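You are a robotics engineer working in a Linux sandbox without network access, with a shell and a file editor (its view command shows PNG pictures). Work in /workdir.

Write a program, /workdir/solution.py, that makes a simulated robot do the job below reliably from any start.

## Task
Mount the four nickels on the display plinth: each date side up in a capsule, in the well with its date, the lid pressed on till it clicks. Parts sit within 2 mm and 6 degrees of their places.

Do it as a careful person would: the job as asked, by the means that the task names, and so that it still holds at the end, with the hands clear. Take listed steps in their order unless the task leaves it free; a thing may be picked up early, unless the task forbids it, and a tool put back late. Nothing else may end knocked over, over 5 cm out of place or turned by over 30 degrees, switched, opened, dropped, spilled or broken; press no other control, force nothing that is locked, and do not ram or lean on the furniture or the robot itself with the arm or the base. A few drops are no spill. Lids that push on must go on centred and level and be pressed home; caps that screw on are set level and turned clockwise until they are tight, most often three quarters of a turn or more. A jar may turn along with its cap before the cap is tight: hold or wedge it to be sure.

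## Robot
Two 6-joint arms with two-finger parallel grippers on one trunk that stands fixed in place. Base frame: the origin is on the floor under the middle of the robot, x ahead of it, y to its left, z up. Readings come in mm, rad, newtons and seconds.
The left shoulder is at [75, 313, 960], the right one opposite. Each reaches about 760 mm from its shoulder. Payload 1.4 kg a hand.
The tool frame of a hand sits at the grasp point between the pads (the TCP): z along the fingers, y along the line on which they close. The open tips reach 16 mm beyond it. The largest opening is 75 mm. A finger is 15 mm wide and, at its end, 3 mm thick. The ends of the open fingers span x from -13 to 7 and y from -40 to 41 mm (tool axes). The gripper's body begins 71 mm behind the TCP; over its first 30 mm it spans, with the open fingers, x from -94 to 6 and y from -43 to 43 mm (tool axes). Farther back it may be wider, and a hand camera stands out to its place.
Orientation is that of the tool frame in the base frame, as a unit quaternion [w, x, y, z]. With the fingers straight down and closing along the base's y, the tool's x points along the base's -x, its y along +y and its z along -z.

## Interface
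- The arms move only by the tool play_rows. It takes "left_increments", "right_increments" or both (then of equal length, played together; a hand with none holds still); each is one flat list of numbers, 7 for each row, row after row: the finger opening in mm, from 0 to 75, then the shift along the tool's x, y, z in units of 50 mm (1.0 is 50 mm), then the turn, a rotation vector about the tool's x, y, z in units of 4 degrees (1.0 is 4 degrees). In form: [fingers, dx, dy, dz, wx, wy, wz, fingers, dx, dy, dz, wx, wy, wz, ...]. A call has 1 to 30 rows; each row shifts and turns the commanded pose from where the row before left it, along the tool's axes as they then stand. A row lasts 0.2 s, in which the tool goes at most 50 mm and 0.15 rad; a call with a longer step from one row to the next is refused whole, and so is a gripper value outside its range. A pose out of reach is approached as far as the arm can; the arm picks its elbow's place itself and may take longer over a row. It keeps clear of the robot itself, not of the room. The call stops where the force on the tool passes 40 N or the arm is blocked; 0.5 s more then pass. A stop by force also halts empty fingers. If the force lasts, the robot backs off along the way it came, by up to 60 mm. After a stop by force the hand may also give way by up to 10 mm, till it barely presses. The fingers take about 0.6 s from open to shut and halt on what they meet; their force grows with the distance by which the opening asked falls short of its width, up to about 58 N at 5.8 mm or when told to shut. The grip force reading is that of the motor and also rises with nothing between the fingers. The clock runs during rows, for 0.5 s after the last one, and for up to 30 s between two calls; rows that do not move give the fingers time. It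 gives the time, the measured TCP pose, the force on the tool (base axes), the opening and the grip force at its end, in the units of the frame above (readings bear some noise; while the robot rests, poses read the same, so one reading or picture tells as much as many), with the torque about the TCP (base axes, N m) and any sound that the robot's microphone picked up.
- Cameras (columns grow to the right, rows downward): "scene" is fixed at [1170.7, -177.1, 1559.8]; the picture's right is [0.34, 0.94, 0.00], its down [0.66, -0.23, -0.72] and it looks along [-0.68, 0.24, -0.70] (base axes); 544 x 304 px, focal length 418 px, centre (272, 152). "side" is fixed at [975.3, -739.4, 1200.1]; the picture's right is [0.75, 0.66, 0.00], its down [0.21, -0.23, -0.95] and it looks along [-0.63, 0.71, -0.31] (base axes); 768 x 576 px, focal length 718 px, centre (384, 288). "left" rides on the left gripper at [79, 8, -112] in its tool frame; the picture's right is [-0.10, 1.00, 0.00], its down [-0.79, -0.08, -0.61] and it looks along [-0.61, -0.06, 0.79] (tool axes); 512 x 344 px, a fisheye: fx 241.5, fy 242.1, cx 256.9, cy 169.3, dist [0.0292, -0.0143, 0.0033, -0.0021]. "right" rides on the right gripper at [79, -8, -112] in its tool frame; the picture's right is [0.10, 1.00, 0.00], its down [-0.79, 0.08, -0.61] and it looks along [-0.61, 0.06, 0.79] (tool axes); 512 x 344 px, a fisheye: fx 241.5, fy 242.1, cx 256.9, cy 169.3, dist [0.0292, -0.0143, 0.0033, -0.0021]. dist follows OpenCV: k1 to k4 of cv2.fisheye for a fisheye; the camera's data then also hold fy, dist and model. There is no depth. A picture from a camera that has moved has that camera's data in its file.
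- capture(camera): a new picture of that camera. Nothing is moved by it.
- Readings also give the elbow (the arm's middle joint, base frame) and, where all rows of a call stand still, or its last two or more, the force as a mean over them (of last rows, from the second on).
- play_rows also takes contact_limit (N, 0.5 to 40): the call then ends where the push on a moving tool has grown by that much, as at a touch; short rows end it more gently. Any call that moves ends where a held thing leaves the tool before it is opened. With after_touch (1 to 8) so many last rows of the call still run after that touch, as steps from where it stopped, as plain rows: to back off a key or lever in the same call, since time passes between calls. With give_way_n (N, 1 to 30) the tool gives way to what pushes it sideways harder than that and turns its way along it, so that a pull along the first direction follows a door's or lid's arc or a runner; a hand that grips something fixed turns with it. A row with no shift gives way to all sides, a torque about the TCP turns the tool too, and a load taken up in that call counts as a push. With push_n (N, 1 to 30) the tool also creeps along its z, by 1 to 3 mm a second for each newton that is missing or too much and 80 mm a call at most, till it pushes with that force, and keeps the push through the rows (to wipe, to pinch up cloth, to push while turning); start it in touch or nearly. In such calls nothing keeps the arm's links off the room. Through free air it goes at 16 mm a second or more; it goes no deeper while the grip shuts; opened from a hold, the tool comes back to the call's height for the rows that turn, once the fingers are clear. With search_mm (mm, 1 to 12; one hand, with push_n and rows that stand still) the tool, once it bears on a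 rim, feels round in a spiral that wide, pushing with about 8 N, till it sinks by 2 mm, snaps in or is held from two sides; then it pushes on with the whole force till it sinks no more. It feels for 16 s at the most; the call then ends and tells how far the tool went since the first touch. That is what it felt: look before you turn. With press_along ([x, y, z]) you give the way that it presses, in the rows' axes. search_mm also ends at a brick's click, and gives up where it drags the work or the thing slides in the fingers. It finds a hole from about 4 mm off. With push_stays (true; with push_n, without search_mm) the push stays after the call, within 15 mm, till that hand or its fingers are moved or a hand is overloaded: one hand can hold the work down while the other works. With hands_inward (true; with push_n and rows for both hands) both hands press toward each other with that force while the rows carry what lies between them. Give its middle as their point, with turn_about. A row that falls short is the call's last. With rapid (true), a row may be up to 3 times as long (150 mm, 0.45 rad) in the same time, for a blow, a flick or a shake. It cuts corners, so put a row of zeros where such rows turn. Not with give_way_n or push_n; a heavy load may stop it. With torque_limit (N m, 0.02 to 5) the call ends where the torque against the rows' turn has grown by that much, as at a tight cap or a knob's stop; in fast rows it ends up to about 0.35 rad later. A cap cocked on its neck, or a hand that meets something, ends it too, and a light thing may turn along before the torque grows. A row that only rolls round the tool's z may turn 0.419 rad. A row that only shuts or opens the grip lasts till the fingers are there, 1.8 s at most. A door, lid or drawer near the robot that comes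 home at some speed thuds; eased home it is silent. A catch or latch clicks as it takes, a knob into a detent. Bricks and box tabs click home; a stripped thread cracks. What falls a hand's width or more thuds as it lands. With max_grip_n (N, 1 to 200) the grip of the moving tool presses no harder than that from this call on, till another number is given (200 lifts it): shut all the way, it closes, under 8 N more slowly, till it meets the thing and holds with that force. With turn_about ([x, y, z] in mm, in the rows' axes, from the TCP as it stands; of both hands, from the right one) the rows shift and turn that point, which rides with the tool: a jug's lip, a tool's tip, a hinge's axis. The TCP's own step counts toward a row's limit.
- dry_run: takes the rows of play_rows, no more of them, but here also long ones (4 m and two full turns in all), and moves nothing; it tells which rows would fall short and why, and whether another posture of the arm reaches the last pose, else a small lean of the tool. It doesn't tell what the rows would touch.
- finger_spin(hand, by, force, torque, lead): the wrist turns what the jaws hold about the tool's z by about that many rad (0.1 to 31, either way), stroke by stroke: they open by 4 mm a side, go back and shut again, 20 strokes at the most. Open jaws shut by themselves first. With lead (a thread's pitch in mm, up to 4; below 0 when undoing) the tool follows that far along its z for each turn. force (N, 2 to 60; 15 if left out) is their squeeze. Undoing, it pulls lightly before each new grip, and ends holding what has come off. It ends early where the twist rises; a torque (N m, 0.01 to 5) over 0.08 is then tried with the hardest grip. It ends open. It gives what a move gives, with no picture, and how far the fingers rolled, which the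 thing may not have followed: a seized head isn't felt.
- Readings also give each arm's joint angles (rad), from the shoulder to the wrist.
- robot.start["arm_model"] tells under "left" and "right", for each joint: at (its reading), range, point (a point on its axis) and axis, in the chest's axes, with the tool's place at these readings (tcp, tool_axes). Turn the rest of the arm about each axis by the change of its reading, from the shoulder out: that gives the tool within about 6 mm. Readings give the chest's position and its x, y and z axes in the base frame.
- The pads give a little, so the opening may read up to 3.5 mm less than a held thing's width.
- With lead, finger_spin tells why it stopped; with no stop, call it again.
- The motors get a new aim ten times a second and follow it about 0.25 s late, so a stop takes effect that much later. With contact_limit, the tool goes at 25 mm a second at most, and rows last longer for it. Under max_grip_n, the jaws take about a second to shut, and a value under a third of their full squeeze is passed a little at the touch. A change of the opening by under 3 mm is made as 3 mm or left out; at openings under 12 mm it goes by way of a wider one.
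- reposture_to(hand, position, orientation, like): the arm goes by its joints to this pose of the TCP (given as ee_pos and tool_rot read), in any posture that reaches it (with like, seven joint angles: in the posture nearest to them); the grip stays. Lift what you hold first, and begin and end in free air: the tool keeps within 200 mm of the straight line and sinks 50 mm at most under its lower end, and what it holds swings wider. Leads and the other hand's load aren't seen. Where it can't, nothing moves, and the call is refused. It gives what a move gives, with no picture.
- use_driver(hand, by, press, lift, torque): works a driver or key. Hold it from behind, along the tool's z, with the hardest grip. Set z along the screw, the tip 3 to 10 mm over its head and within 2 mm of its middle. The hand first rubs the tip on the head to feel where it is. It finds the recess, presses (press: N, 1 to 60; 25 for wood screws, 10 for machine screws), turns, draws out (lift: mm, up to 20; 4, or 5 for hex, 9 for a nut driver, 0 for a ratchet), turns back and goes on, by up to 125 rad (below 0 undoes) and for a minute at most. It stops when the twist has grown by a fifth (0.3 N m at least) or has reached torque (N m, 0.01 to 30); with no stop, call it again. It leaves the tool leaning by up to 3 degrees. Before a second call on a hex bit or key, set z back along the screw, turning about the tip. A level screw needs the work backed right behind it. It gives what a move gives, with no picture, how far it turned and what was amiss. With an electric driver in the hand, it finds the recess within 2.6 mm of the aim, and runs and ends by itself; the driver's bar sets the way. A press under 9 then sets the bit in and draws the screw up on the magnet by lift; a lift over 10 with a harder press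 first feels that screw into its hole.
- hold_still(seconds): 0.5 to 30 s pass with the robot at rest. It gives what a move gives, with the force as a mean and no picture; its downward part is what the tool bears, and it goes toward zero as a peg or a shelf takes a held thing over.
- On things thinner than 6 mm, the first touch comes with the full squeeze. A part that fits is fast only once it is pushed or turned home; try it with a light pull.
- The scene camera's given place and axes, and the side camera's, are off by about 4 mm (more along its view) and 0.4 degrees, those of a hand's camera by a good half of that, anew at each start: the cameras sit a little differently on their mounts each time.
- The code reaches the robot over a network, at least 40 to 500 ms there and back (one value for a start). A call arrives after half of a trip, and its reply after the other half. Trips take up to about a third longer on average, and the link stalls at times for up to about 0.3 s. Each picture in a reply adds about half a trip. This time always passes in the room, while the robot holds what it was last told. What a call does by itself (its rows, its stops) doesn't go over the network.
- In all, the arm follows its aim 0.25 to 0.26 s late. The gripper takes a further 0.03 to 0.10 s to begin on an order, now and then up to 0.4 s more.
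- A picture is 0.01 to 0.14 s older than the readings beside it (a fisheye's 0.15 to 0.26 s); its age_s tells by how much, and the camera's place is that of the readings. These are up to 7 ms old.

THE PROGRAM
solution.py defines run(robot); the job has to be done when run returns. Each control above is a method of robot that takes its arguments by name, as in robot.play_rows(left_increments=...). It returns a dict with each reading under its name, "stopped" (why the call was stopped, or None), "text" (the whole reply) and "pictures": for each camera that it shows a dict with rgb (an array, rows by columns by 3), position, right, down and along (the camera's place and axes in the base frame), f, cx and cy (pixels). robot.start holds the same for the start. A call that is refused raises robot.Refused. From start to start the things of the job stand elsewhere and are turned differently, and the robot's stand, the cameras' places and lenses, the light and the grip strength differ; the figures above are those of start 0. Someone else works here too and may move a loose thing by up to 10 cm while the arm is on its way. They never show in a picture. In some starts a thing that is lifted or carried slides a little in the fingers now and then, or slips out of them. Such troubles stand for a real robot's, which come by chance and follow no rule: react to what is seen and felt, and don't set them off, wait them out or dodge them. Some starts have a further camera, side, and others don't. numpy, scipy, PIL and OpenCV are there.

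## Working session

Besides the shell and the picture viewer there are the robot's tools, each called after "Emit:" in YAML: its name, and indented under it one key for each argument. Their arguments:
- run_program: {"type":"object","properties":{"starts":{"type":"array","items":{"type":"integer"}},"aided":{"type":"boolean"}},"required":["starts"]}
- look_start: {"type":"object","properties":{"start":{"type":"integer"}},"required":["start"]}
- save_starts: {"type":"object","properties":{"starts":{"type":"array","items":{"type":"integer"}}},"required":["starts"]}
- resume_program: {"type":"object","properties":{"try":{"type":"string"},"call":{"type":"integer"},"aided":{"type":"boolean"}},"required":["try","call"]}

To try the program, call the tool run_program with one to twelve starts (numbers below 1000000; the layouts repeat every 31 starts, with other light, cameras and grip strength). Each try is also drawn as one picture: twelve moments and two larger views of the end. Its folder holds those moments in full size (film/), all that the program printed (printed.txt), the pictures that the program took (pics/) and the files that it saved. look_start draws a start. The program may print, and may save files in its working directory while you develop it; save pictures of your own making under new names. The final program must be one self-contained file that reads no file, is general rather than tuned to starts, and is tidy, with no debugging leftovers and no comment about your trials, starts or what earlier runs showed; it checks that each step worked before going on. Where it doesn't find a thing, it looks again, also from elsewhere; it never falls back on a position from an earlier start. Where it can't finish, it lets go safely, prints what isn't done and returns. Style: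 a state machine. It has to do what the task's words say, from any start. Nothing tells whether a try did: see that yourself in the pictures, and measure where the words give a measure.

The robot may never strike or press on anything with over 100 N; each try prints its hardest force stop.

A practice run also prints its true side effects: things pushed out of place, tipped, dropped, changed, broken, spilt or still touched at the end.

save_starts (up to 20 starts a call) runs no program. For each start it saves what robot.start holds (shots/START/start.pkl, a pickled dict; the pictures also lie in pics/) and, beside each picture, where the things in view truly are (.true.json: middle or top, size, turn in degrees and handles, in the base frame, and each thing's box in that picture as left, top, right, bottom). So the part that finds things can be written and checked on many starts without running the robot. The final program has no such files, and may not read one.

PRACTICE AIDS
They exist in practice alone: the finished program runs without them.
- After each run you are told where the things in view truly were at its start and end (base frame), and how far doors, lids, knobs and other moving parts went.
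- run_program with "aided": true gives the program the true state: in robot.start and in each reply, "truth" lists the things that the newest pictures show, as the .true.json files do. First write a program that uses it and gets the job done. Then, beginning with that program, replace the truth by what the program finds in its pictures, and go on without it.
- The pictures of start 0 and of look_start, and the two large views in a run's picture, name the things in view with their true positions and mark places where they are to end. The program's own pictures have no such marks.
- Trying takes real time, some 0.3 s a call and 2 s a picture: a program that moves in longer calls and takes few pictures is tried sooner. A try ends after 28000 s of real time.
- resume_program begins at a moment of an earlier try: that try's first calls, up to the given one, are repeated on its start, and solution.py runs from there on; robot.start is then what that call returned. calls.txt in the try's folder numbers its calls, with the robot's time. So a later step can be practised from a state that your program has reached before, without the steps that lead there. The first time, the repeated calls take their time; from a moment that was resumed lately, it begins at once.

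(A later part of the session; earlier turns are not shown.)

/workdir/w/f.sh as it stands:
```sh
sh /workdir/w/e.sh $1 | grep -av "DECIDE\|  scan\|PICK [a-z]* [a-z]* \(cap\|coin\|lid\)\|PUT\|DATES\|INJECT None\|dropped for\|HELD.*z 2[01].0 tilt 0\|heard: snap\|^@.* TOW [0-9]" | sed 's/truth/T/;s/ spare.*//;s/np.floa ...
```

Emit:
run_program:
  starts: [1,16,17,22,24,25,29,10,26,27,41,57]
  aided: true

```text
start 1: the program ran to its end; ended at 1072 s after 490 calls; force stops 0; side effects: none; picture: runs/060_start1/film.png
truly, at the start (base frame, mm): display plinth middle [489.0, -5.0, 769.0], turned -90.0 degrees; coin capsule middle [351.0, 230.0, 780.0], turned -107.0 degrees; old nickel middle [334.0, 20.0, 780.0], turned -104.0 degrees; coin capsule middle [334.0, 176.0, 780.0], turned -107.0 degrees; dark war nickel middle [362.0, -76.0, 780.0], turned -79.0 degrees; coin capsule middle [408.0, 212.0, 780.0], turned -107.0 degrees; shiny nickel middle [321.0, 68.0, 780.0], turned -54.0 degrees; coin capsule middle [391.0, 158.0, 780.0], turned -107.0 degrees; modern nickel middle [348.0, -28.0, 780.0], turned -29.0 degrees; capsule lid middle [359.0, -171.0, 781.0], turned -101.0 degrees; capsule lid middle [348.0, -226.0, 781.0], turned -101.0 degrees; capsule lid middle [418.0, -182.0, 781.0], turned -101.0 degrees; capsule lid middle [407.0, -237.0, 781.0], turned -101.0 degrees; lid board middle [383.0, -204.0, 771.0], turned -101.0 degrees; find board middle [330.0, -7.0, 769.0], turned -74.0 degrees; capsule board middle [371.0, 194.0, 768.0], turned -107.0 degrees
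truly, at the end (base frame, mm): display plinth middle [489.0, -5.0, 769.0], turned -90.0 degrees; coin capsule middle [388.0, 219.0, 780.0], turned -109.0 degrees; old nickel middle [334.0, 20.0, 780.0], turned -104.0 degrees; coin capsule middle [502.0, -30.0, 778.0], turned 72.0 degrees; dark war nickel middle [362.0, -76.0, 780.0], turned -79.0 degrees; coin capsule middle [409.0, 212.0, 780.0], turned -108.0 degrees; shiny nickel middle [593.0, 33.0, 761.0], turned -46.0 degrees; coin capsule middle [391.0, 158.0, 780.0], turned -107.0 degrees; modern nickel middle [348.0, -28.0, 780.0], turned -29.0 degrees; capsule lid middle [359.0, -171.0, 781.0], turned -101.0 degrees; capsule lid middle [348.0, -226.0, 781.0], turned -101.0 degrees; capsule lid middle [418.0, -182.0, 781.0], turned -101.0 degrees; capsule lid middle [407.0, -237.0, 781.0], turned -101.0 degrees; capsule board middle [371.0, 194.0, 768.0], turned -107.0 degrees; find board middle [330.0, -7.0, 769.0], turned -74.0 degrees; lid board middle [383.0, -204.0, 771.0], turned -101.0 degrees
truly, parts that move: coin case lid turns from 0 (shut) to 105 (open) degrees: -0 at the start, -0 to -0 on the way, -0 at the end; scale power button slides from 0 (shut) to 2 (open) mm: -0 at the start, -0 to -0 on the way, -0 at the end; scale tare button slides from 0 (shut) to 2 (open) mm: -0 at the start, -0 to -0 on the way, -0 at the end
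size_up the capsule is not seen from near; size_up the capsule is not seen from near; fetch the right arm does not reach [459.  -2. 800.; pick_stray the left arm does not reach [592.  33. 774.]; pick_stray the left arm does not reach [590.  34. 782.]; pick_stray the left arm does not reach [591.  33. 782.]; pick_stray the left arm does not reach [591.  34. 782.]; pick_stray the left arm does not reach [593.  31. 782.]; pick_stray the left arm does not reach [591.  33. 782.]; pick_stray the left arm does not reach [591.  33. 782.]; size_up the capsule is not seen from near; size_up the capsule is not seen from near; size_up the capsule is not seen from near;

start 16: the program ran to its end; ended at 853 s after 403 calls; force stops 0; side effects: capsule is still touched; picture: runs/060_start16/film.png
truly, at the start (base frame, mm): display plinth middle [473.0, 94.0, 769.0], turned -100.0 degrees; coin capsule middle [326.0, 342.0, 780.0], turned -91.0 degrees; old nickel middle [325.0, 130.0, 780.0], turned -119.0 degrees; coin capsule middle [325.0, 286.0, 780.0], turned -91.0 degrees; dark war nickel middle [327.0, 30.0, 780.0], turned -94.0 degrees; coin capsule middle [386.0, 341.0, 780.0], turned -91.0 degrees; shiny nickel middle [324.0, 180.0, 780.0], turned -69.0 degrees; coin capsule middle [385.0, 285.0, 780.0], turned -91.0 degrees; modern nickel middle [326.0, 80.0, 780.0], turned -44.0 degrees; capsule lid middle [418.0, -103.0, 781.0], turned -92.0 degrees; capsule lid middle [417.0, -159.0, 781.0], turned -92.0 degrees; capsule lid middle [478.0, -104.0, 781.0], turned -92.0 degrees; capsule lid middle [477.0, -160.0, 781.0], turned -92.0 degrees; find board middle [313.0, 105.0, 769.0], turned -89.0 degrees; capsule board middle [356.0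, 314.0, 768.0], turned -91.0 degrees; coin case lid middle [619.0, 285.0, 785.0], turned to -0.0 degrees (shut 0.0, open 105.0)
truly, at the end (base frame, mm): display plinth middle [473.0, 94.0, 769.0], turned -99.0 degrees; coin capsule middle [326.0, 342.0, 812.0], turned -90.0 degrees; old nickel middle [324.0, 131.0, 780.0], turned -119.0 degrees; coin capsule middle [473.0, 18.0, 778.0], turned -113.0 degrees; dark war nickel middle [326.0, 30.0, 780.0], turned -94.0 degrees; coin capsule middle [386.0, 341.0, 780.0], turned -91.0 degrees; shiny nickel middle [323.0, 181.0, 780.0], turned -69.0 degrees; coin capsule middle [385.0, 285.0, 780.0], turned -91.0 degrees; modern nickel middle [473.0, 18.0, 779.0], turned 11.0 degrees; capsule lid middle [473.0, 18.0, 781.0], turned -78.0 degrees; capsule lid middle [417.0, -159.0, 781.0], turned -92.0 degrees; capsule lid middle [478.0, -104.0, 781.0], turned -92.0 degrees; capsule lid middle [477.0, -160.0, 781.0], turned -92.0 degrees; capsule board middle [356.0, 314.0, 768.0], turned -91.0 degrees; find board middle [312.0, 106.0, 769.0], turned -89.0 degrees; coin case lid middle [619.0, 285.0, 785.0], turned to -0.0 degrees (shut 0.0, open 105.0)
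truly, parts that move: coin case lid turns from 0 (shut) to 105 (open) degrees: -0 at the start, -0 to -0 on the way, -0 at the end; scale power button slides from 0 (shut) to 2 (open) mm: -0 at the start, -0 to -0 on the way, -0 at the end; scale tare button slides from 0 (shut) to 2 (open) mm: -0 at the start, -0 to -0 on the way, -0 at the end

start 17: the program ran to its end; ended at 963 s after 416 calls; force stops 0; side effects: capsule is still touched; picture: runs/060_start17/film.png
truly, at the start (base frame, mm): display plinth middle [559.0, 115.0, 769.0], turned -97.0 degrees; coin capsule middle [481.0, 336.0, 780.0], turned -99.0 degrees; old nickel middle [446.0, 140.0, 780.0], turned -122.0 degrees; coin capsule middle [473.0, 281.0, 780.0], turned -99.0 degrees; dark war nickel middle [443.0, 41.0, 780.0], turned -97.0 degrees; coin capsule middle [540.0, 327.0, 780.0], turned -99.0 degrees; shiny nickel middle [448.0, 190.0, 780.0], turned -72.0 degrees; coin capsule middle [532.0, 272.0, 780.0], turned -99.0 degrees; modern nickel middle [444.0, 91.0, 780.0], turned -47.0 degrees; capsule lid middle [463.0, -110.0, 781.0], turned -55.0 degrees; capsule lid middle [495.0, -156.0, 781.0], turned -55.0 degrees; capsule lid middle [513.0, -76.0, 781.0], turned -55.0 degrees; capsule lid middle [545.0, -121.0, 781.0], turned -55.0 degrees; capsule board middle [506.0, 304.0, 768.0], turned -99.0 degrees; lid board middle [504.0, -116.0, 771.0], turned -55.0 degrees
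truly, at the end (base frame, mm): display plinth middle [560.0, 114.0, 769.0], turned -97.0 degrees; coin capsule middle [478.0, 337.0, 808.0], turned -99.0 degrees; old nickel middle [446.0, 140.0, 780.0], turned -122.0 degrees; coin capsule middle [563.0, 39.0, 778.0], turned -120.0 degrees; dark war nickel middle [442.0, 41.0, 780.0], turned -97.0 degrees; coin capsule middle [540.0, 327.0, 780.0], turned -99.0 degrees; shiny nickel middle [447.0, 190.0, 780.0], turned -72.0 degrees; coin capsule middle [532.0, 272.0, 780.0], turned -99.0 degrees; modern nickel middle [563.0, 39.0, 779.0], turned -139.0 degrees; capsule lid middle [563.0, 39.0, 781.0], turned -38.0 degrees; capsule lid middle [495.0, -156.0, 781.0], turned -55.0 degrees; capsule lid middle [513.0, -76.0, 781.0], turned -55.0 degrees; capsule lid middle [545.0, -121.0, 781.0], turned -55.0 degrees; capsule board middle [506.0, 304.0, 768.0], turned -99.0 degrees; find board middle [433.0, 116.0, 769.0], turned -92.0 degrees; coin case lid middle [719.0, 285.0, 785.0], turned to -0.0 degrees (shut 0.0, open 105.0)
truly, parts that move: scale tare button slides from 0 (shut) to 2 (open) mm: -0 at the start, -0 to -0 on the way, -0 at the end; coin case lid turns from 0 (shut) to 105 (open) degrees: -0 at the start, -0 to -0 on the way, -0 at the end; scale power button slides from 0 (shut) to 2 (open) mm: -0 at the start, -0 to -0 on the way, -0 at the end

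start 22: the program ran to its end; ended at 1016 s after 426 calls; force stops 0; side effects: capsule is still touched; picture: runs/060_start22/film.png
truly, at the start (base frame, mm): display plinth middle [464.0, 5.0, 769.0], turned -101.0 degrees; coin capsule middle [381.0, 225.0, 780.0], turned -77.0 degrees; old nickel middle [325.0, 48.0, 780.0], turned -125.0 degrees; coin capsule middle [394.0, 170.0, 780.0], turned -77.0 degrees; dark war nickel middle [317.0, -52.0, 780.0], turned -100.0 degrees; coin capsule middle [440.0, 238.0, 780.0], turned -77.0 degrees; shiny nickel middle [329.0, 98.0, 780.0], turned -75.0 degrees; coin capsule middle [452.0, 184.0, 780.0], turned -77.0 degrees; modern nickel middle [321.0, -2.0, 780.0], turned -50.0 degrees; capsule lid middle [427.0, -179.0, 781.0], turned -88.0 degrees; capsule lid middle [429.0, -235.0, 781.0], turned -88.0 degrees; capsule lid middle [487.0, -178.0, 781.0], turned -88.0 degrees; capsule lid middle [489.0, -234.0, 781.0], turned -88.0 degrees; find board middle [311.0, 24.0, 769.0], turned -95.0 degrees; capsule board middle [417.0, 204.0, 768.0], turned -77.0 degrees; lid board middle [458.0, -206.0, 771.0], turned -88.0 degrees
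truly, at the end (base frame, mm): display plinth middle [464.0, 5.0, 769.0], turned -101.0 degrees; coin capsule middle [480.0, 28.0, 778.0], turned -90.0 degrees; old nickel middle [325.0, 49.0, 780.0], turned -125.0 degrees; coin capsule middle [428.0, 79.0, 776.0], turned -101.0 degrees; dark war nickel middle [290.0, -58.0, 769.0], turned 134.0 degrees; coin capsule middle [439.0, 240.0, 813.0], turned -78.0 degrees; shiny nickel middle [329.0, 99.0, 780.0], turned -75.0 degrees; coin capsule middle [451.0, 186.0, 780.0], turned -78.0 degrees; modern nickel middle [321.0, -1.0, 780.0], turned -50.0 degrees; capsule lid middle [427.0, -179.0, 781.0], turned -88.0 degrees; capsule lid middle [429.0, -235.0, 781.0], turned -88.0 degrees; capsule lid middle [487.0, -178.0, 781.0], turned -88.0 degrees; capsule lid middle [489.0, -234.0, 781.0], turned -88.0 degrees; capsule board middle [415.0, 208.0, 768.0], turned -78.0 degrees; coin case lid middle [619.0, 185.0, 785.0], turned to -0.0 degrees (shut 0.0, open 105.0); coin case middle [620.0, 185.0, 770.0], turned -90.0 degrees
truly, parts that move: coin case lid turns from 0 (shut) to 105 (open) degrees: -0 at the start, -0 to -0 on the way, -0 at the end; scale power button slides from 0 (shut) to 2 (open) mm: -0 at the start, -0 to -0 on the way, -0 at the end
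seek the coin is not found; seek the coin is not found; size_up the capsule is not seen from near; size_up the capsule is not seen from near; seek the capsule is not found; fetch the capsule is not gripped;

start 24: the program ran to its end; ended at 977 s after 473 calls; force stops 0; side effects: capsule is still touched; picture: runs/060_start24/film.png
truly, at the start (base frame, mm): display plinth middle [535.0, 114.0, 769.0], turned -85.0 degrees; coin capsule middle [399.0, 348.0, 780.0], turned -114.0 degrees; old nickel middle [405.0, 139.0, 780.0], turned -119.0 degrees; coin capsule middle [376.0, 297.0, 780.0], turned -114.0 degrees; dark war nickel middle [407.0, 39.0, 780.0], turned -94.0 degrees; coin capsule middle [453.0, 323.0, 780.0], turned -114.0 degrees; shiny nickel middle [404.0, 189.0, 780.0], turned -69.0 degrees; coin capsule middle [430.0, 272.0, 780.0], turned -114.0 degrees; modern nickel middle [406.0, 89.0, 780.0], turned -44.0 degrees; capsule lid middle [389.0, -40.0, 781.0], turned -102.0 degrees; capsule lid middle [378.0, -95.0, 781.0], turned -102.0 degrees; capsule lid middle [448.0, -52.0, 781.0], turned -102.0 degrees; capsule lid middle [437.0, -107.0, 781.0], turned -102.0 degrees; find board middle [393.0, 114.0, 769.0], turned -89.0 degrees; capsule board middle [414.0, 310.0, 768.0], turned -114.0 degrees; lid board middle [413.0, -74.0, 771.0], turned -102.0 degrees
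truly, at the end (base frame, mm): display plinth middle [535.0, 114.0, 769.0], turned -85.0 degrees; coin capsule middle [548.0, 90.0, 778.0], turned -138.0 degrees; old nickel middle [405.0, 140.0, 780.0], turned -119.0 degrees; coin capsule middle [554.0, 40.0, 778.0], turned -133.0 degrees; dark war nickel middle [407.0, 40.0, 780.0], turned -94.0 degrees; coin capsule middle [453.0, 323.0, 780.0], turned -114.0 degrees; shiny nickel middle [502.0, 118.0, 779.0], turned -69.0 degrees; coin capsule middle [384.0, 250.0, 763.0], turned -119.0 degrees; modern nickel middle [393.0, 110.0, 769.0], turned -35.0 degrees; capsule lid middle [389.0, -40.0, 781.0], turned -102.0 degrees; capsule lid middle [378.0, -95.0, 781.0], turned -102.0 degrees; capsule lid middle [448.0, -52.0, 781.0], turned -102.0 degrees; capsule lid middle [437.0, -107.0, 781.0], turned -102.0 degrees; capsule board middle [414.0, 310.0, 768.0], turned -114.0 degrees; find board middle [393.0, 114.0, 769.0], turned -89.0 degrees; coin case lid middle [669.0, 285.0, 785.0], turned to -0.0 degrees (shut 0.0, open 105.0)
truly, parts that move: coin case lid turns from 0 (shut) to 105 (open) degrees: -0 at the start, -0 to -0 on the way, -0 at the end; scale tare button slides from 0 (shut) to 2 (open) mm: -0 at the start, -0 to -0 on the way, -0 at the end; scale power button slides from 0 (shut) to 2 (open) mm: -0 at the start, -0 to -0 on the way, -0 at the end
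put stopped in row 14 (left hand): the held thin; size_up the coin is not seen from near; fetch the coin is not gripped; fetch the coin is not gripped; fetch the coin is not gripped; fetch the coin is not gripped; fetch the coin is not gripped; fetch the coin is not gripped; fetch the coin is not gripped; fetch the coin is not gripped; fetch the coin is not gripped;

start 25: the program ran to its end; ended at 976 s after 465 calls; force stops 0; side effects: capsule is still touched; picture: runs/060_start25/film.png
truly, at the start (base frame, mm): display plinth middle [481.0, 89.0, 769.0], turned 71.0 degrees; coin capsule middle [380.0, 346.0, 780.0], turned -105.0 degrees; old nickel middle [366.0, 141.0, 780.0], turned -125.0 degrees; coin capsule middle [366.0, 292.0, 780.0], turned -105.0 degrees; dark war nickel middle [358.0, 42.0, 780.0], turned -100.0 degrees; coin capsule middle [438.0, 331.0, 780.0], turned -105.0 degrees; shiny nickel middle [370.0, 191.0, 780.0], turned -75.0 degrees; coin capsule middle [424.0, 277.0, 780.0], turned -105.0 degrees; modern nickel middle [362.0, 92.0, 780.0], turned -50.0 degrees; capsule lid middle [326.0, -65.0, 781.0], turned -95.0 degrees; capsule lid middle [321.0, -121.0, 781.0], turned -95.0 degrees; capsule lid middle [385.0, -71.0, 781.0], turned -95.0 degrees; capsule lid middle [380.0, -126.0, 781.0], turned -95.0 degrees; lid board middle [353.0, -96.0, 771.0], turned -95.0 degrees; find board middle [352.0, 117.0, 769.0], turned -95.0 degrees; capsule board middle [402.0, 311.0, 768.0], turned -105.0 degrees
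truly, at the end (base frame, mm): display plinth middle [481.0, 89.0, 769.0], turned 71.0 degrees; coin capsule middle [379.0, 348.0, 809.0], turned -104.0 degrees; old nickel middle [443.0, -100.0, 761.0], turned -130.0 degrees; coin capsule middle [445.0, 22.0, 778.0], turned -135.0 degrees; dark war nickel middle [358.0, 42.0, 780.0], turned -99.0 degrees; coin capsule middle [438.0, 331.0, 780.0], turned -105.0 degrees; shiny nickel middle [367.0, 191.0, 780.0], turned -74.0 degrees; coin capsule middle [424.0, 277.0, 780.0], turned -105.0 degrees; modern nickel middle [361.0, 92.0, 780.0], turned -49.0 degrees; capsule lid middle [326.0, -65.0, 781.0], turned -95.0 degrees; capsule lid middle [321.0, -121.0, 781.0], turned -95.0 degrees; capsule lid middle [385.0, -71.0, 781.0], turned -95.0 degrees; capsule lid middle [380.0, -126.0, 781.0], turned -95.0 degrees; capsule board middle [402.0, 311.0, 768.0], turned -105.0 degrees; find board middle [351.0, 118.0, 769.0], turned -94.0 degrees; coin case lid middle [619.0, 285.0, 785.0], turned to -0.0 degrees (shut 0.0, open 105.0)
truly, parts that move: coin case lid turns from 0 (shut) to 105 (open) degrees: -0 at the start, -0 to -0 on the way, -0 at the end; scale power button slides from 0 (shut) to 2 (open) mm: -0 at the start, -0 to -0 on the way, -0 at the end; scale tare button slides from 0 (shut) to 2 (open) mm: -0 at the start, -0 to -0 on the way, -0 at the end
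fetch the coin is not gripped; pick_stray stopped in row 6 (right hand): the held thin; pick_stray the coin is not gripped; pick_stray stopped in row 5 (right hand): the held thin; pick_stray stopped in row 5 (right hand): the held thin; pick_stray stopped in row 5 (right hand): the held thin; pick_stray stopped in row 6 (right hand): the held thin;

start 29: the program ran to its end; ended at 1116 s after 441 calls; force stops 0; side effects: best is still touched; picture: runs/060_start29/film.png
truly, at the start (base frame, mm): display plinth middle [526.0, 9.0, 769.0], turned -109.0 degrees; coin capsule middle [418.0, 254.0, 780.0], turned -93.0 degrees; old nickel middle [414.0, 34.0, 780.0], turned -119.0 degrees; coin capsule middle [415.0, 198.0, 780.0], turned -93.0 degrees; dark war nickel middle [417.0, -66.0, 780.0], turned -94.0 degrees; coin capsule middle [478.0, 250.0, 780.0], turned -93.0 degrees; shiny nickel middle [413.0, 84.0, 780.0], turned -69.0 degrees; coin capsule middle [475.0, 194.0, 780.0], turned -93.0 degrees; modern nickel middle [415.0, -16.0, 780.0], turned -44.0 degrees; capsule lid middle [465.0, -186.0, 781.0], turned -82.0 degrees; capsule lid middle [473.0, -242.0, 781.0], turned -82.0 degrees; capsule lid middle [524.0, -178.0, 781.0], turned -82.0 degrees; capsule lid middle [533.0, -233.0, 781.0], turned -82.0 degrees; capsule board middle [447.0, 224.0, 768.0], turned -93.0 degrees; lid board middle [499.0, -210.0, 771.0], turned -82.0 degrees
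truly, at the end (base frame, mm): display plinth middle [526.0, 9.0, 769.0], turned -110.0 degrees; coin capsule middle [546.0, 29.0, 778.0], turned -109.0 degrees; old nickel middle [543.0, 248.0, 809.0], turned -70.0 degrees; coin capsule middle [562.0, 76.0, 778.0], turned -95.0 degrees; dark war nickel middle [522.0, -28.0, 778.0], turned -72.0 degrees; coin capsule middle [478.0, 250.0, 780.0], turned -93.0 degrees; shiny nickel middle [412.0, 86.0, 780.0], turned -68.0 degrees; coin capsule middle [475.0, 194.0, 780.0], turned -93.0 degrees; modern nickel middle [415.0, -14.0, 780.0], turned -43.0 degrees; capsule lid middle [465.0, -186.0, 781.0], turned -82.0 degrees; capsule lid middle [473.0, -242.0, 781.0], turned -82.0 degrees; capsule lid middle [524.0, -178.0, 781.0], turned -82.0 degrees; capsule lid middle [533.0, -233.0, 781.0], turned -82.0 degrees; capsule board middle [447.0, 224.0, 768.0], turned -93.0 degrees; coin case lid middle [669.0, 185.0, 785.0], turned to -0.0 degrees (shut 0.0, open 105.0); coin case middle [670.0, 185.0, 770.0], turned -90.0 degrees
truly, parts that move: scale tare button slides from 0 (shut) to 2 (open) mm: -0 at the start, -0 to -0 on the way, -0 at the end; coin case lid turns from 0 (shut) to 105 (open) degrees: -0 at the start, -0 to -0 on the way, -0 at the end
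size_up the coin is not seen from near;

start 10: the program ran to its end; ended at 1123 s after 471 calls; force stops 0; side effects: capsule is still touched; picture: runs/060_start10/film.png
truly, at the start (base frame, mm): display plinth middle [511.0, 64.0, 769.0], turned 169.0 degrees; coin capsule middle [451.0, 270.0, 780.0], turned -104.0 degrees; old nickel middle [340.0, 78.0, 780.0], turned -127.0 degrees; coin capsule middle [437.0, 216.0, 780.0], turned -104.0 degrees; dark war nickel middle [327.0, -21.0, 780.0], turned -102.0 degrees; coin capsule middle [509.0, 256.0, 780.0], turned -104.0 degrees; shiny nickel middle [346.0, 128.0, 780.0], turned -77.0 degrees; coin capsule middle [495.0, 201.0, 780.0], turned -104.0 degrees; modern nickel middle [334.0, 29.0, 780.0], turned -52.0 degrees; capsule lid middle [420.0, -80.0, 781.0], turned -81.0 degrees; capsule lid middle [429.0, -135.0, 781.0], turned -81.0 degrees; capsule lid middle [479.0, -70.0, 781.0], turned -81.0 degrees; capsule lid middle [488.0, -125.0, 781.0], turned -81.0 degrees; find board middle [325.0, 55.0, 769.0], turned -97.0 degrees; capsule board middle [473.0, 236.0, 768.0], turned -104.0 degrees; lid board middle [454.0, -102.0, 771.0], turned -81.0 degrees
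truly, at the end (base frame, mm): display plinth middle [511.0, 63.0, 769.0], turned 169.0 degrees; coin capsule middle [448.0, 271.0, 810.0], turned -104.0 degrees; old nickel middle [488.0, 49.0, 776.0], turned -158.0 degrees; coin capsule middle [582.0, 37.0, 778.0], turned -107.0 degrees; dark war nickel middle [327.0, -21.0, 780.0], turned -102.0 degrees; coin capsule middle [509.0, 256.0, 780.0], turned -104.0 degrees; shiny nickel middle [346.0, 128.0, 780.0], turned -77.0 degrees; coin capsule middle [495.0, 201.0, 780.0], turned -104.0 degrees; modern nickel middle [334.0, 29.0, 780.0], turned -52.0 degrees; capsule lid middle [420.0, -80.0, 781.0], turned -81.0 degrees; capsule lid middle [429.0, -135.0, 781.0], turned -81.0 degrees; capsule lid middle [479.0, -70.0, 781.0], turned -81.0 degrees; capsule lid middle [488.0, -125.0, 781.0], turned -81.0 degrees; capsule board middle [473.0, 236.0, 768.0], turned -104.0 degrees; coin case lid middle [619.0, 235.0, 785.0], turned to -0.0 degrees (shut 0.0, open 105.0); coin case middle [620.0, 235.0, 770.0], turned -90.0 degrees
truly, parts that move: coin case lid turns from 0 (shut) to 105 (open) degrees: -0 at the start, -0 to -0 on the way, -0 at the end; scale power button slides from 0 (shut) to 2 (open) mm: -0 at the start, -0 to -0 on the way, -0 at the end
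set_down stopped in row 9 (left hand): the held thing; pick_stray the coin is not gripped; fetch the coin is not gripped; fetch the hand does not settle; fetch the coin is not gripped; fetch the coin is not gripped; fetch the coin is not gripped; fetch the coin is not gripped;

start 26: the program ran to its end; ended at 1127 s after 432 calls; force stops 0; side effects: capsule is still touched; picture: runs/060_start26/film.png
truly, at the start (base frame, mm): display plinth middle [521.0, -12.0, 769.0], turned -178.0 degrees; coin capsule middle [375.0, 223.0, 780.0], turned -83.0 degrees; old nickel middle [341.0, 41.0, 780.0], turned -101.0 degrees; coin capsule middle [382.0, 167.0, 780.0], turned -83.0 degrees; dark war nickel middle [372.0, -54.0, 780.0], turned -76.0 degrees; coin capsule middle [434.0, 230.0, 780.0], turned -83.0 degrees; shiny nickel middle [325.0, 89.0, 780.0], turned -51.0 degrees; coin capsule middle [441.0, 175.0, 780.0], turned -83.0 degrees; modern nickel middle [357.0, -6.0, 780.0], turned -26.0 degrees; capsule lid middle [406.0, -177.0, 781.0], turned -76.0 degrees; capsule lid middle [419.0, -231.0, 781.0], turned -76.0 degrees; capsule lid middle [464.0, -162.0, 781.0], turned -76.0 degrees; capsule lid middle [477.0, -216.0, 781.0], turned -76.0 degrees; lid board middle [441.0, -196.0, 771.0], turned -76.0 degrees; find board middle [337.0, 14.0, 769.0], turned -71.0 degrees; capsule board middle [408.0, 199.0, 768.0], turned -83.0 degrees
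truly, at the end (base frame, mm): display plinth middle [521.0, -12.0, 769.0], turned -178.0 degrees; coin capsule middle [474.0, 96.0, 813.0], turned -92.0 degrees; old nickel middle [597.0, -21.0, 779.0], turned -138.0 degrees; coin capsule middle [597.0, -21.0, 778.0], turned -112.0 degrees; dark war nickel middle [373.0, -54.0, 780.0], turned -76.0 degrees; coin capsule middle [434.0, 230.0, 780.0], turned -83.0 degrees; shiny nickel middle [325.0, 89.0, 780.0], turned -51.0 degrees; coin capsule middle [441.0, 175.0, 780.0], turned -83.0 degrees; modern nickel middle [357.0, -6.0, 780.0], turned -26.0 degrees; capsule lid middle [405.0, -177.0, 781.0], turned -76.0 degrees; capsule lid middle [421.0, -229.0, 781.0], turned -76.0 degrees; capsule lid middle [464.0, -162.0, 781.0], turned -76.0 degrees; capsule lid middle [597.0, -21.0, 782.0], turned -58.0 degrees; capsule board middle [408.0, 199.0, 768.0], turned -83.0 degrees; find board middle [337.0, 14.0, 769.0], turned -71.0 degrees; coin case lid middle [619.0, 185.0, 785.0], turned to -0.0 degrees (shut 0.0, open 105.0)
truly, parts that move: scale tare button slides from 0 (shut) to 2 (open) mm: -0 at the start, -0 to -0 on the way, -0 at the end; scale power button slides from 0 (shut) to 2 (open) mm: -0 at the start, -0 to -0 on the way, -0 at the end; coin case lid turns from 0 (shut) to 105 (open) degrees: -0 at the start, -0 to -0 on the way, -0 at the end; scale pan slides from 0 (shut) to 3 (open) mm: 0 at the start, 0 to 0 on the way, 0 at the end; microscope power button slides from 0 (shut) to 2 (open) mm: -0 at the start, -0 to -0 on the way, -0 at the end
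slide the hand does not settle; put the hand does not settle; press the hand does not settle; press the hand does not settle;

start 27: the program ran to its end; ended at 1011 s after 456 calls; force stops 0; side effects: capsule is still touched; picture: runs/060_start27/film.png
truly, at the start (base frame, mm): display plinth middle [561.0, 99.0, 769.0], turned -87.0 degrees; coin capsule middle [519.0, 336.0, 780.0], turned -111.0 degrees; old nickel middle [471.0, 135.0, 780.0], turned -126.0 degrees; coin capsule middle [499.0, 283.0, 780.0], turned -111.0 degrees; dark war nickel middle [461.0, 36.0, 780.0], turned -101.0 degrees; coin capsule middle [575.0, 314.0, 780.0], turned -111.0 degrees; shiny nickel middle [476.0, 185.0, 780.0], turned -76.0 degrees; coin capsule middle [556.0, 262.0, 780.0], turned -111.0 degrees; modern nickel middle [466.0, 85.0, 780.0], turned -51.0 degrees; capsule lid middle [514.0, -94.0, 781.0], turned -112.0 degrees; capsule lid middle [493.0, -146.0, 781.0], turned -112.0 degrees; capsule lid middle [569.0, -117.0, 781.0], turned -112.0 degrees; capsule lid middle [548.0, -168.0, 781.0], turned -112.0 degrees; capsule board middle [537.0, 299.0, 768.0], turned -111.0 degrees; lid board middle [531.0, -131.0, 771.0], turned -112.0 degrees
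truly, at the end (base frame, mm): display plinth middle [561.0, 99.0, 769.0], turned -87.0 degrees; coin capsule middle [517.0, 336.0, 809.0], turned -111.0 degrees; old nickel middle [470.0, 135.0, 780.0], turned -126.0 degrees; coin capsule middle [577.0, 24.0, 778.0], turned -79.0 degrees; dark war nickel middle [460.0, 36.0, 780.0], turned -101.0 degrees; coin capsule middle [575.0, 314.0, 780.0], turned -111.0 degrees; shiny nickel middle [475.0, 185.0, 780.0], turned -76.0 degrees; coin capsule middle [556.0, 262.0, 780.0], turned -111.0 degrees; modern nickel middle [577.0, 24.0, 779.0], turned 150.0 degrees; capsule lid middle [570.0, -28.0, 762.0], turned -91.0 degrees; capsule lid middle [493.0, -146.0, 781.0], turned -112.0 degrees; capsule lid middle [569.0, -117.0, 781.0], turned -112.0 degrees; capsule lid middle [548.0, -168.0, 781.0], turned -112.0 degrees; capsule board middle [537.0, 299.0, 768.0], turned -111.0 degrees; coin case lid middle [719.0, 285.0, 785.0], turned to -0.0 degrees (shut 0.0, open 105.0); coin case middle [720.0, 285.0, 770.0], turned -90.0 degrees
truly, parts that move: scale pan slides from 0 (shut) to 3 (open) mm: 0 at the start, 0 to 0 on the way, 0 at the end; coin case lid turns from 0 (shut) to 105 (open) degrees: -0 at the start, -0 to -0 on the way, -0 at the end; scale power button slides from 0 (shut) to 2 (open) mm: -0 at the start, -0 to -0 on the way, -0 at the end; scale tare button slides from 0 (shut) to 2 (open) mm: -0 at the start, -0 to -0 on the way, -0 at the end
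pick_stray stopped in row 6 (left hand): the held thing; fetch the hand does not settle;

start 41: the program ran to its end; ended at 943 s after 441 calls; force stops 0; side effects: best is still touched; picture: runs/060_start41/film.png
truly, at the start (base frame, mm): display plinth middle [511.0, 64.0, 769.0], turned 169.0 degrees; coin capsule middle [451.0, 270.0, 780.0], turned -104.0 degrees; old nickel middle [340.0, 78.0, 780.0], turned -127.0 degrees; coin capsule middle [437.0, 216.0, 780.0], turned -104.0 degrees; dark war nickel middle [327.0, -21.0, 780.0], turned -102.0 degrees; coin capsule middle [509.0, 256.0, 780.0], turned -104.0 degrees; shiny nickel middle [346.0, 128.0, 780.0], turned -77.0 degrees; coin capsule middle [495.0, 201.0, 780.0], turned -104.0 degrees; modern nickel middle [334.0, 29.0, 780.0], turned -52.0 degrees; capsule lid middle [420.0, -80.0, 781.0], turned -81.0 degrees; capsule lid middle [429.0, -135.0, 781.0], turned -81.0 degrees; capsule lid middle [479.0, -70.0, 781.0], turned -81.0 degrees; capsule lid middle [488.0, -125.0, 781.0], turned -81.0 degrees; find board middle [325.0, 55.0, 769.0], turned -97.0 degrees; capsule board middle [473.0, 236.0, 768.0], turned -104.0 degrees; lid board middle [454.0, -102.0, 771.0], turned -81.0 degrees
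truly, at the end (base frame, mm): display plinth middle [511.0, 64.0, 769.0], turned 169.0 degrees; coin capsule middle [533.0, 47.0, 778.0], turned -116.0 degrees; old nickel middle [583.0, 37.0, 779.0], turned -112.0 degrees; coin capsule middle [583.0, 38.0, 778.0], turned -110.0 degrees; dark war nickel middle [362.0, 260.0, 811.0], turned -58.0 degrees; coin capsule middle [509.0, 256.0, 780.0], turned -104.0 degrees; shiny nickel middle [346.0, 128.0, 780.0], turned -77.0 degrees; coin capsule middle [495.0, 201.0, 780.0], turned -104.0 degrees; modern nickel middle [333.0, 29.0, 780.0], turned -52.0 degrees; capsule lid middle [583.0, 38.0, 782.0], turned -59.0 degrees; capsule lid middle [429.0, -135.0, 781.0], turned -81.0 degrees; capsule lid middle [479.0, -70.0, 781.0], turned -81.0 degrees; capsule lid middle [488.0, -125.0, 781.0], turned -81.0 degrees; capsule board middle [473.0, 236.0, 768.0], turned -104.0 degrees; find board middle [325.0, 55.0, 769.0], turned -97.0 degrees; coin case lid middle [619.0, 235.0, 785.0], turned to -0.0 degrees (shut 0.0, open 105.0)
truly, parts that move: coin case lid turns from 0 (shut) to 105 (open) degrees: -0 at the start, -0 to -0 on the way, -0 at the end; scale power button slides from 0 (shut) to 2 (open) mm: -0 at the start, -0 to -0 on the way, -0 at the end; scale tare button slides from 0 (shut) to 2 (open) mm: -0 at the start, -0 to -0 on the way, -0 at the end
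press the hand does not settle;

start 57: the program ran to its end; ended at 874 s after 412 calls; force stops 0; side effects: best is still touched; picture: runs/060_start57/film.png
truly, at the start (base frame, mm): display plinth middle [521.0, -12.0, 769.0], turned -178.0 degrees; coin capsule middle [375.0, 223.0, 780.0], turned -83.0 degrees; old nickel middle [341.0, 41.0, 780.0], turned -101.0 degrees; coin capsule middle [382.0, 167.0, 780.0], turned -83.0 degrees; dark war nickel middle [372.0, -54.0, 780.0], turned -76.0 degrees; coin capsule middle [434.0, 230.0, 780.0], turned -83.0 degrees; shiny nickel middle [325.0, 89.0, 780.0], turned -51.0 degrees; coin capsule middle [441.0, 175.0, 780.0], turned -83.0 degrees; modern nickel middle [357.0, -6.0, 780.0], turned -26.0 degrees; capsule lid middle [406.0, -177.0, 781.0], turned -76.0 degrees; capsule lid middle [419.0, -231.0, 781.0], turned -76.0 degrees; capsule lid middle [464.0, -162.0, 781.0], turned -76.0 degrees; capsule lid middle [477.0, -216.0, 781.0], turned -76.0 degrees; find board middle [337.0, 14.0, 769.0], turned -71.0 degrees; capsule board middle [408.0, 199.0, 768.0], turned -83.0 degrees; lid board middle [441.0, -196.0, 771.0], turned -76.0 degrees
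truly, at the end (base frame, mm): display plinth middle [514.0, -19.0, 769.0], turned 177.0 degrees; coin capsule middle [539.0, -33.0, 778.0], turned -95.0 degrees; old nickel middle [589.0, -34.0, 779.0], turned -128.0 degrees; coin capsule middle [589.0, -35.0, 778.0], turned -103.0 degrees; dark war nickel middle [372.0, -54.0, 811.0], turned -76.0 degrees; coin capsule middle [434.0, 230.0, 780.0], turned -83.0 degrees; shiny nickel middle [325.0, 88.0, 780.0], turned -51.0 degrees; coin capsule middle [441.0, 175.0, 780.0], turned -83.0 degrees; modern nickel middle [357.0, -6.0, 780.0], turned -26.0 degrees; capsule lid middle [406.0, -177.0, 781.0], turned -76.0 degrees; capsule lid middle [589.0, -35.0, 781.0], turned -54.0 degrees; capsule lid middle [464.0, -162.0, 781.0], turned -76.0 degrees; capsule lid middle [478.0, -217.0, 781.0], turned -75.0 degrees; find board middle [337.0, 14.0, 769.0], turned -71.0 degrees; lid board middle [441.0, -196.0, 771.0], turned -76.0 degrees; capsule board middle [408.0, 199.0, 768.0], turned -83.0 degrees
truly, parts that move: coin case lid turns from 0 (shut) to 105 (open) degrees: -0 at the start, -0 to -0 on the way, -0 at the end; scale tare button slides from 0 (shut) to 2 (open) mm: -0 at the start, -0 to -0 on the way, -0 at the end; scale power button slides from 0 (shut) to 2 (open) mm: -0 at the start, -0 to -0 on the way, -0 at the end; microscope power button slides from 0 (shut) to 2 (open) mm: -0 at the start, -0 to -0 on the way, -0 at the end
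fetch the right arm does not reach [530.  40. 791.;
```

```bash
cd /workdir; ls; ls runs | tail -30; wc -l src/*.py; cat w/g.sh; cat w/hook_drops.py
```

```text
pics
runs
shots
solution.py
src
start0
w
057_start24
057_start27
057_start41
057_start57
058_start6312
058_start969
059_start1
059_start10
059_start16
059_start17
059_start22
059_start24
059_start25
059_start29
059_start4259
059_start5727
059_start6312
059_start969
060_start1
060_start10
060_start16
060_start17
060_start22
060_start24
060_start25
060_start26
060_start27
060_start29
060_start41
060_start57
    59 src/a_geom.py
   174 src/b_vision.py
   117 src/c_things.py
    52 src/d_chain.py
   307 src/e_arm.py
   238 src/f_world.py
   153 src/g_plan.py
   916 src/h_job.py
   134 src/y_dev.py
    13 src/z_run.py
  2163 total
# terse stray log: sh w/g.sh RUN
sh /workdir/w/f.sh $1 ${2:-120} | grep -av "CHECK.*True\|PRESS\|floor\|SHOVE\|  measure\|TROUBLE put drop\|SPOTS\|PINCH\|SLID\|FREE\|COCKED\|TIPPED\|AUDIT.*True \[-*0" | sed 's/ ([0-9]* \[.*//;s/ nickel//;s/PICK [a-z]* \([lr]\)[a-z]* table/P\1/;s/^@[0-9]*\/[0-9]*  FACE \([0-9.]*\) [0-9.]* \(.\).*/f\1\2/;s/\.0\([],]\)/\1/g;s/,//g;s/ \]/]/g;s/TROUBLE/!/;s/tilt /t/;s/^@[0-9]*\//#/;s/RUB \(\[[^]]*\]\) /R\1/;s/HELD \[[^]]*\]/H/' | awk '/INJECT|==/{printf "\n"} {printf "%s; ",$0}'
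MAXT=40
import lib
rnd=np.random.default_rng(int(abs(job.arms[0].read('ee_pos')[0])*100)+1)
def my_inject(job):
    e=job.errand;a=e.arm;p=e.part
    if e.board is not job.plinth: return 0
    if not hasattr(p,'left'):
        p.left=3 if p.kind is COIN else int(rnd.random()<0.7);p.source=a.pose()[:3,3]
    else: say("REGAINED",held_truth(a,p));job.setbacks=p.picks=p.turns=0;p.other_likeness=1;job.mirages=[]
    if not p.left: return 0
    p.left-=1
    start=p.source;goal=transform(e.board.pose,e.place);h=CARRY_HEIGHT
    if rnd.random()<0.3: q=start+rnd.normal(0,9,3);h-=8
    else:
        for _ in range(100):
            s=rnd.uniform(0.05,1);q=start*(1-s)+goal*s+rnd.normal(0,6,3)
            if min(b.gap(q) for b in job.boards)<10 and length((q-goal)[:2])>12 and a.spare(q)>0:break
    near=min(job.boards,key=lambda b:b.gap(q))
    say("INJECT",e.part.kind.name,near.name,transform(inverse(near.pose),q)[:2].round())
    a.travel(q,h);a.grip(e.part.kind.gape)
    raise Trouble("drop")
lib.inject=my_inject
import builtins
def print(*a):
    if 'drop' not in a: builtins.print(*[str(x)[:44] for x in a],end='; ')
def stop(job,state): return job.robot.calls>400 and state.__name__=='put' or job.robot.calls>470
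lib.Job.report=lambda s:None
```

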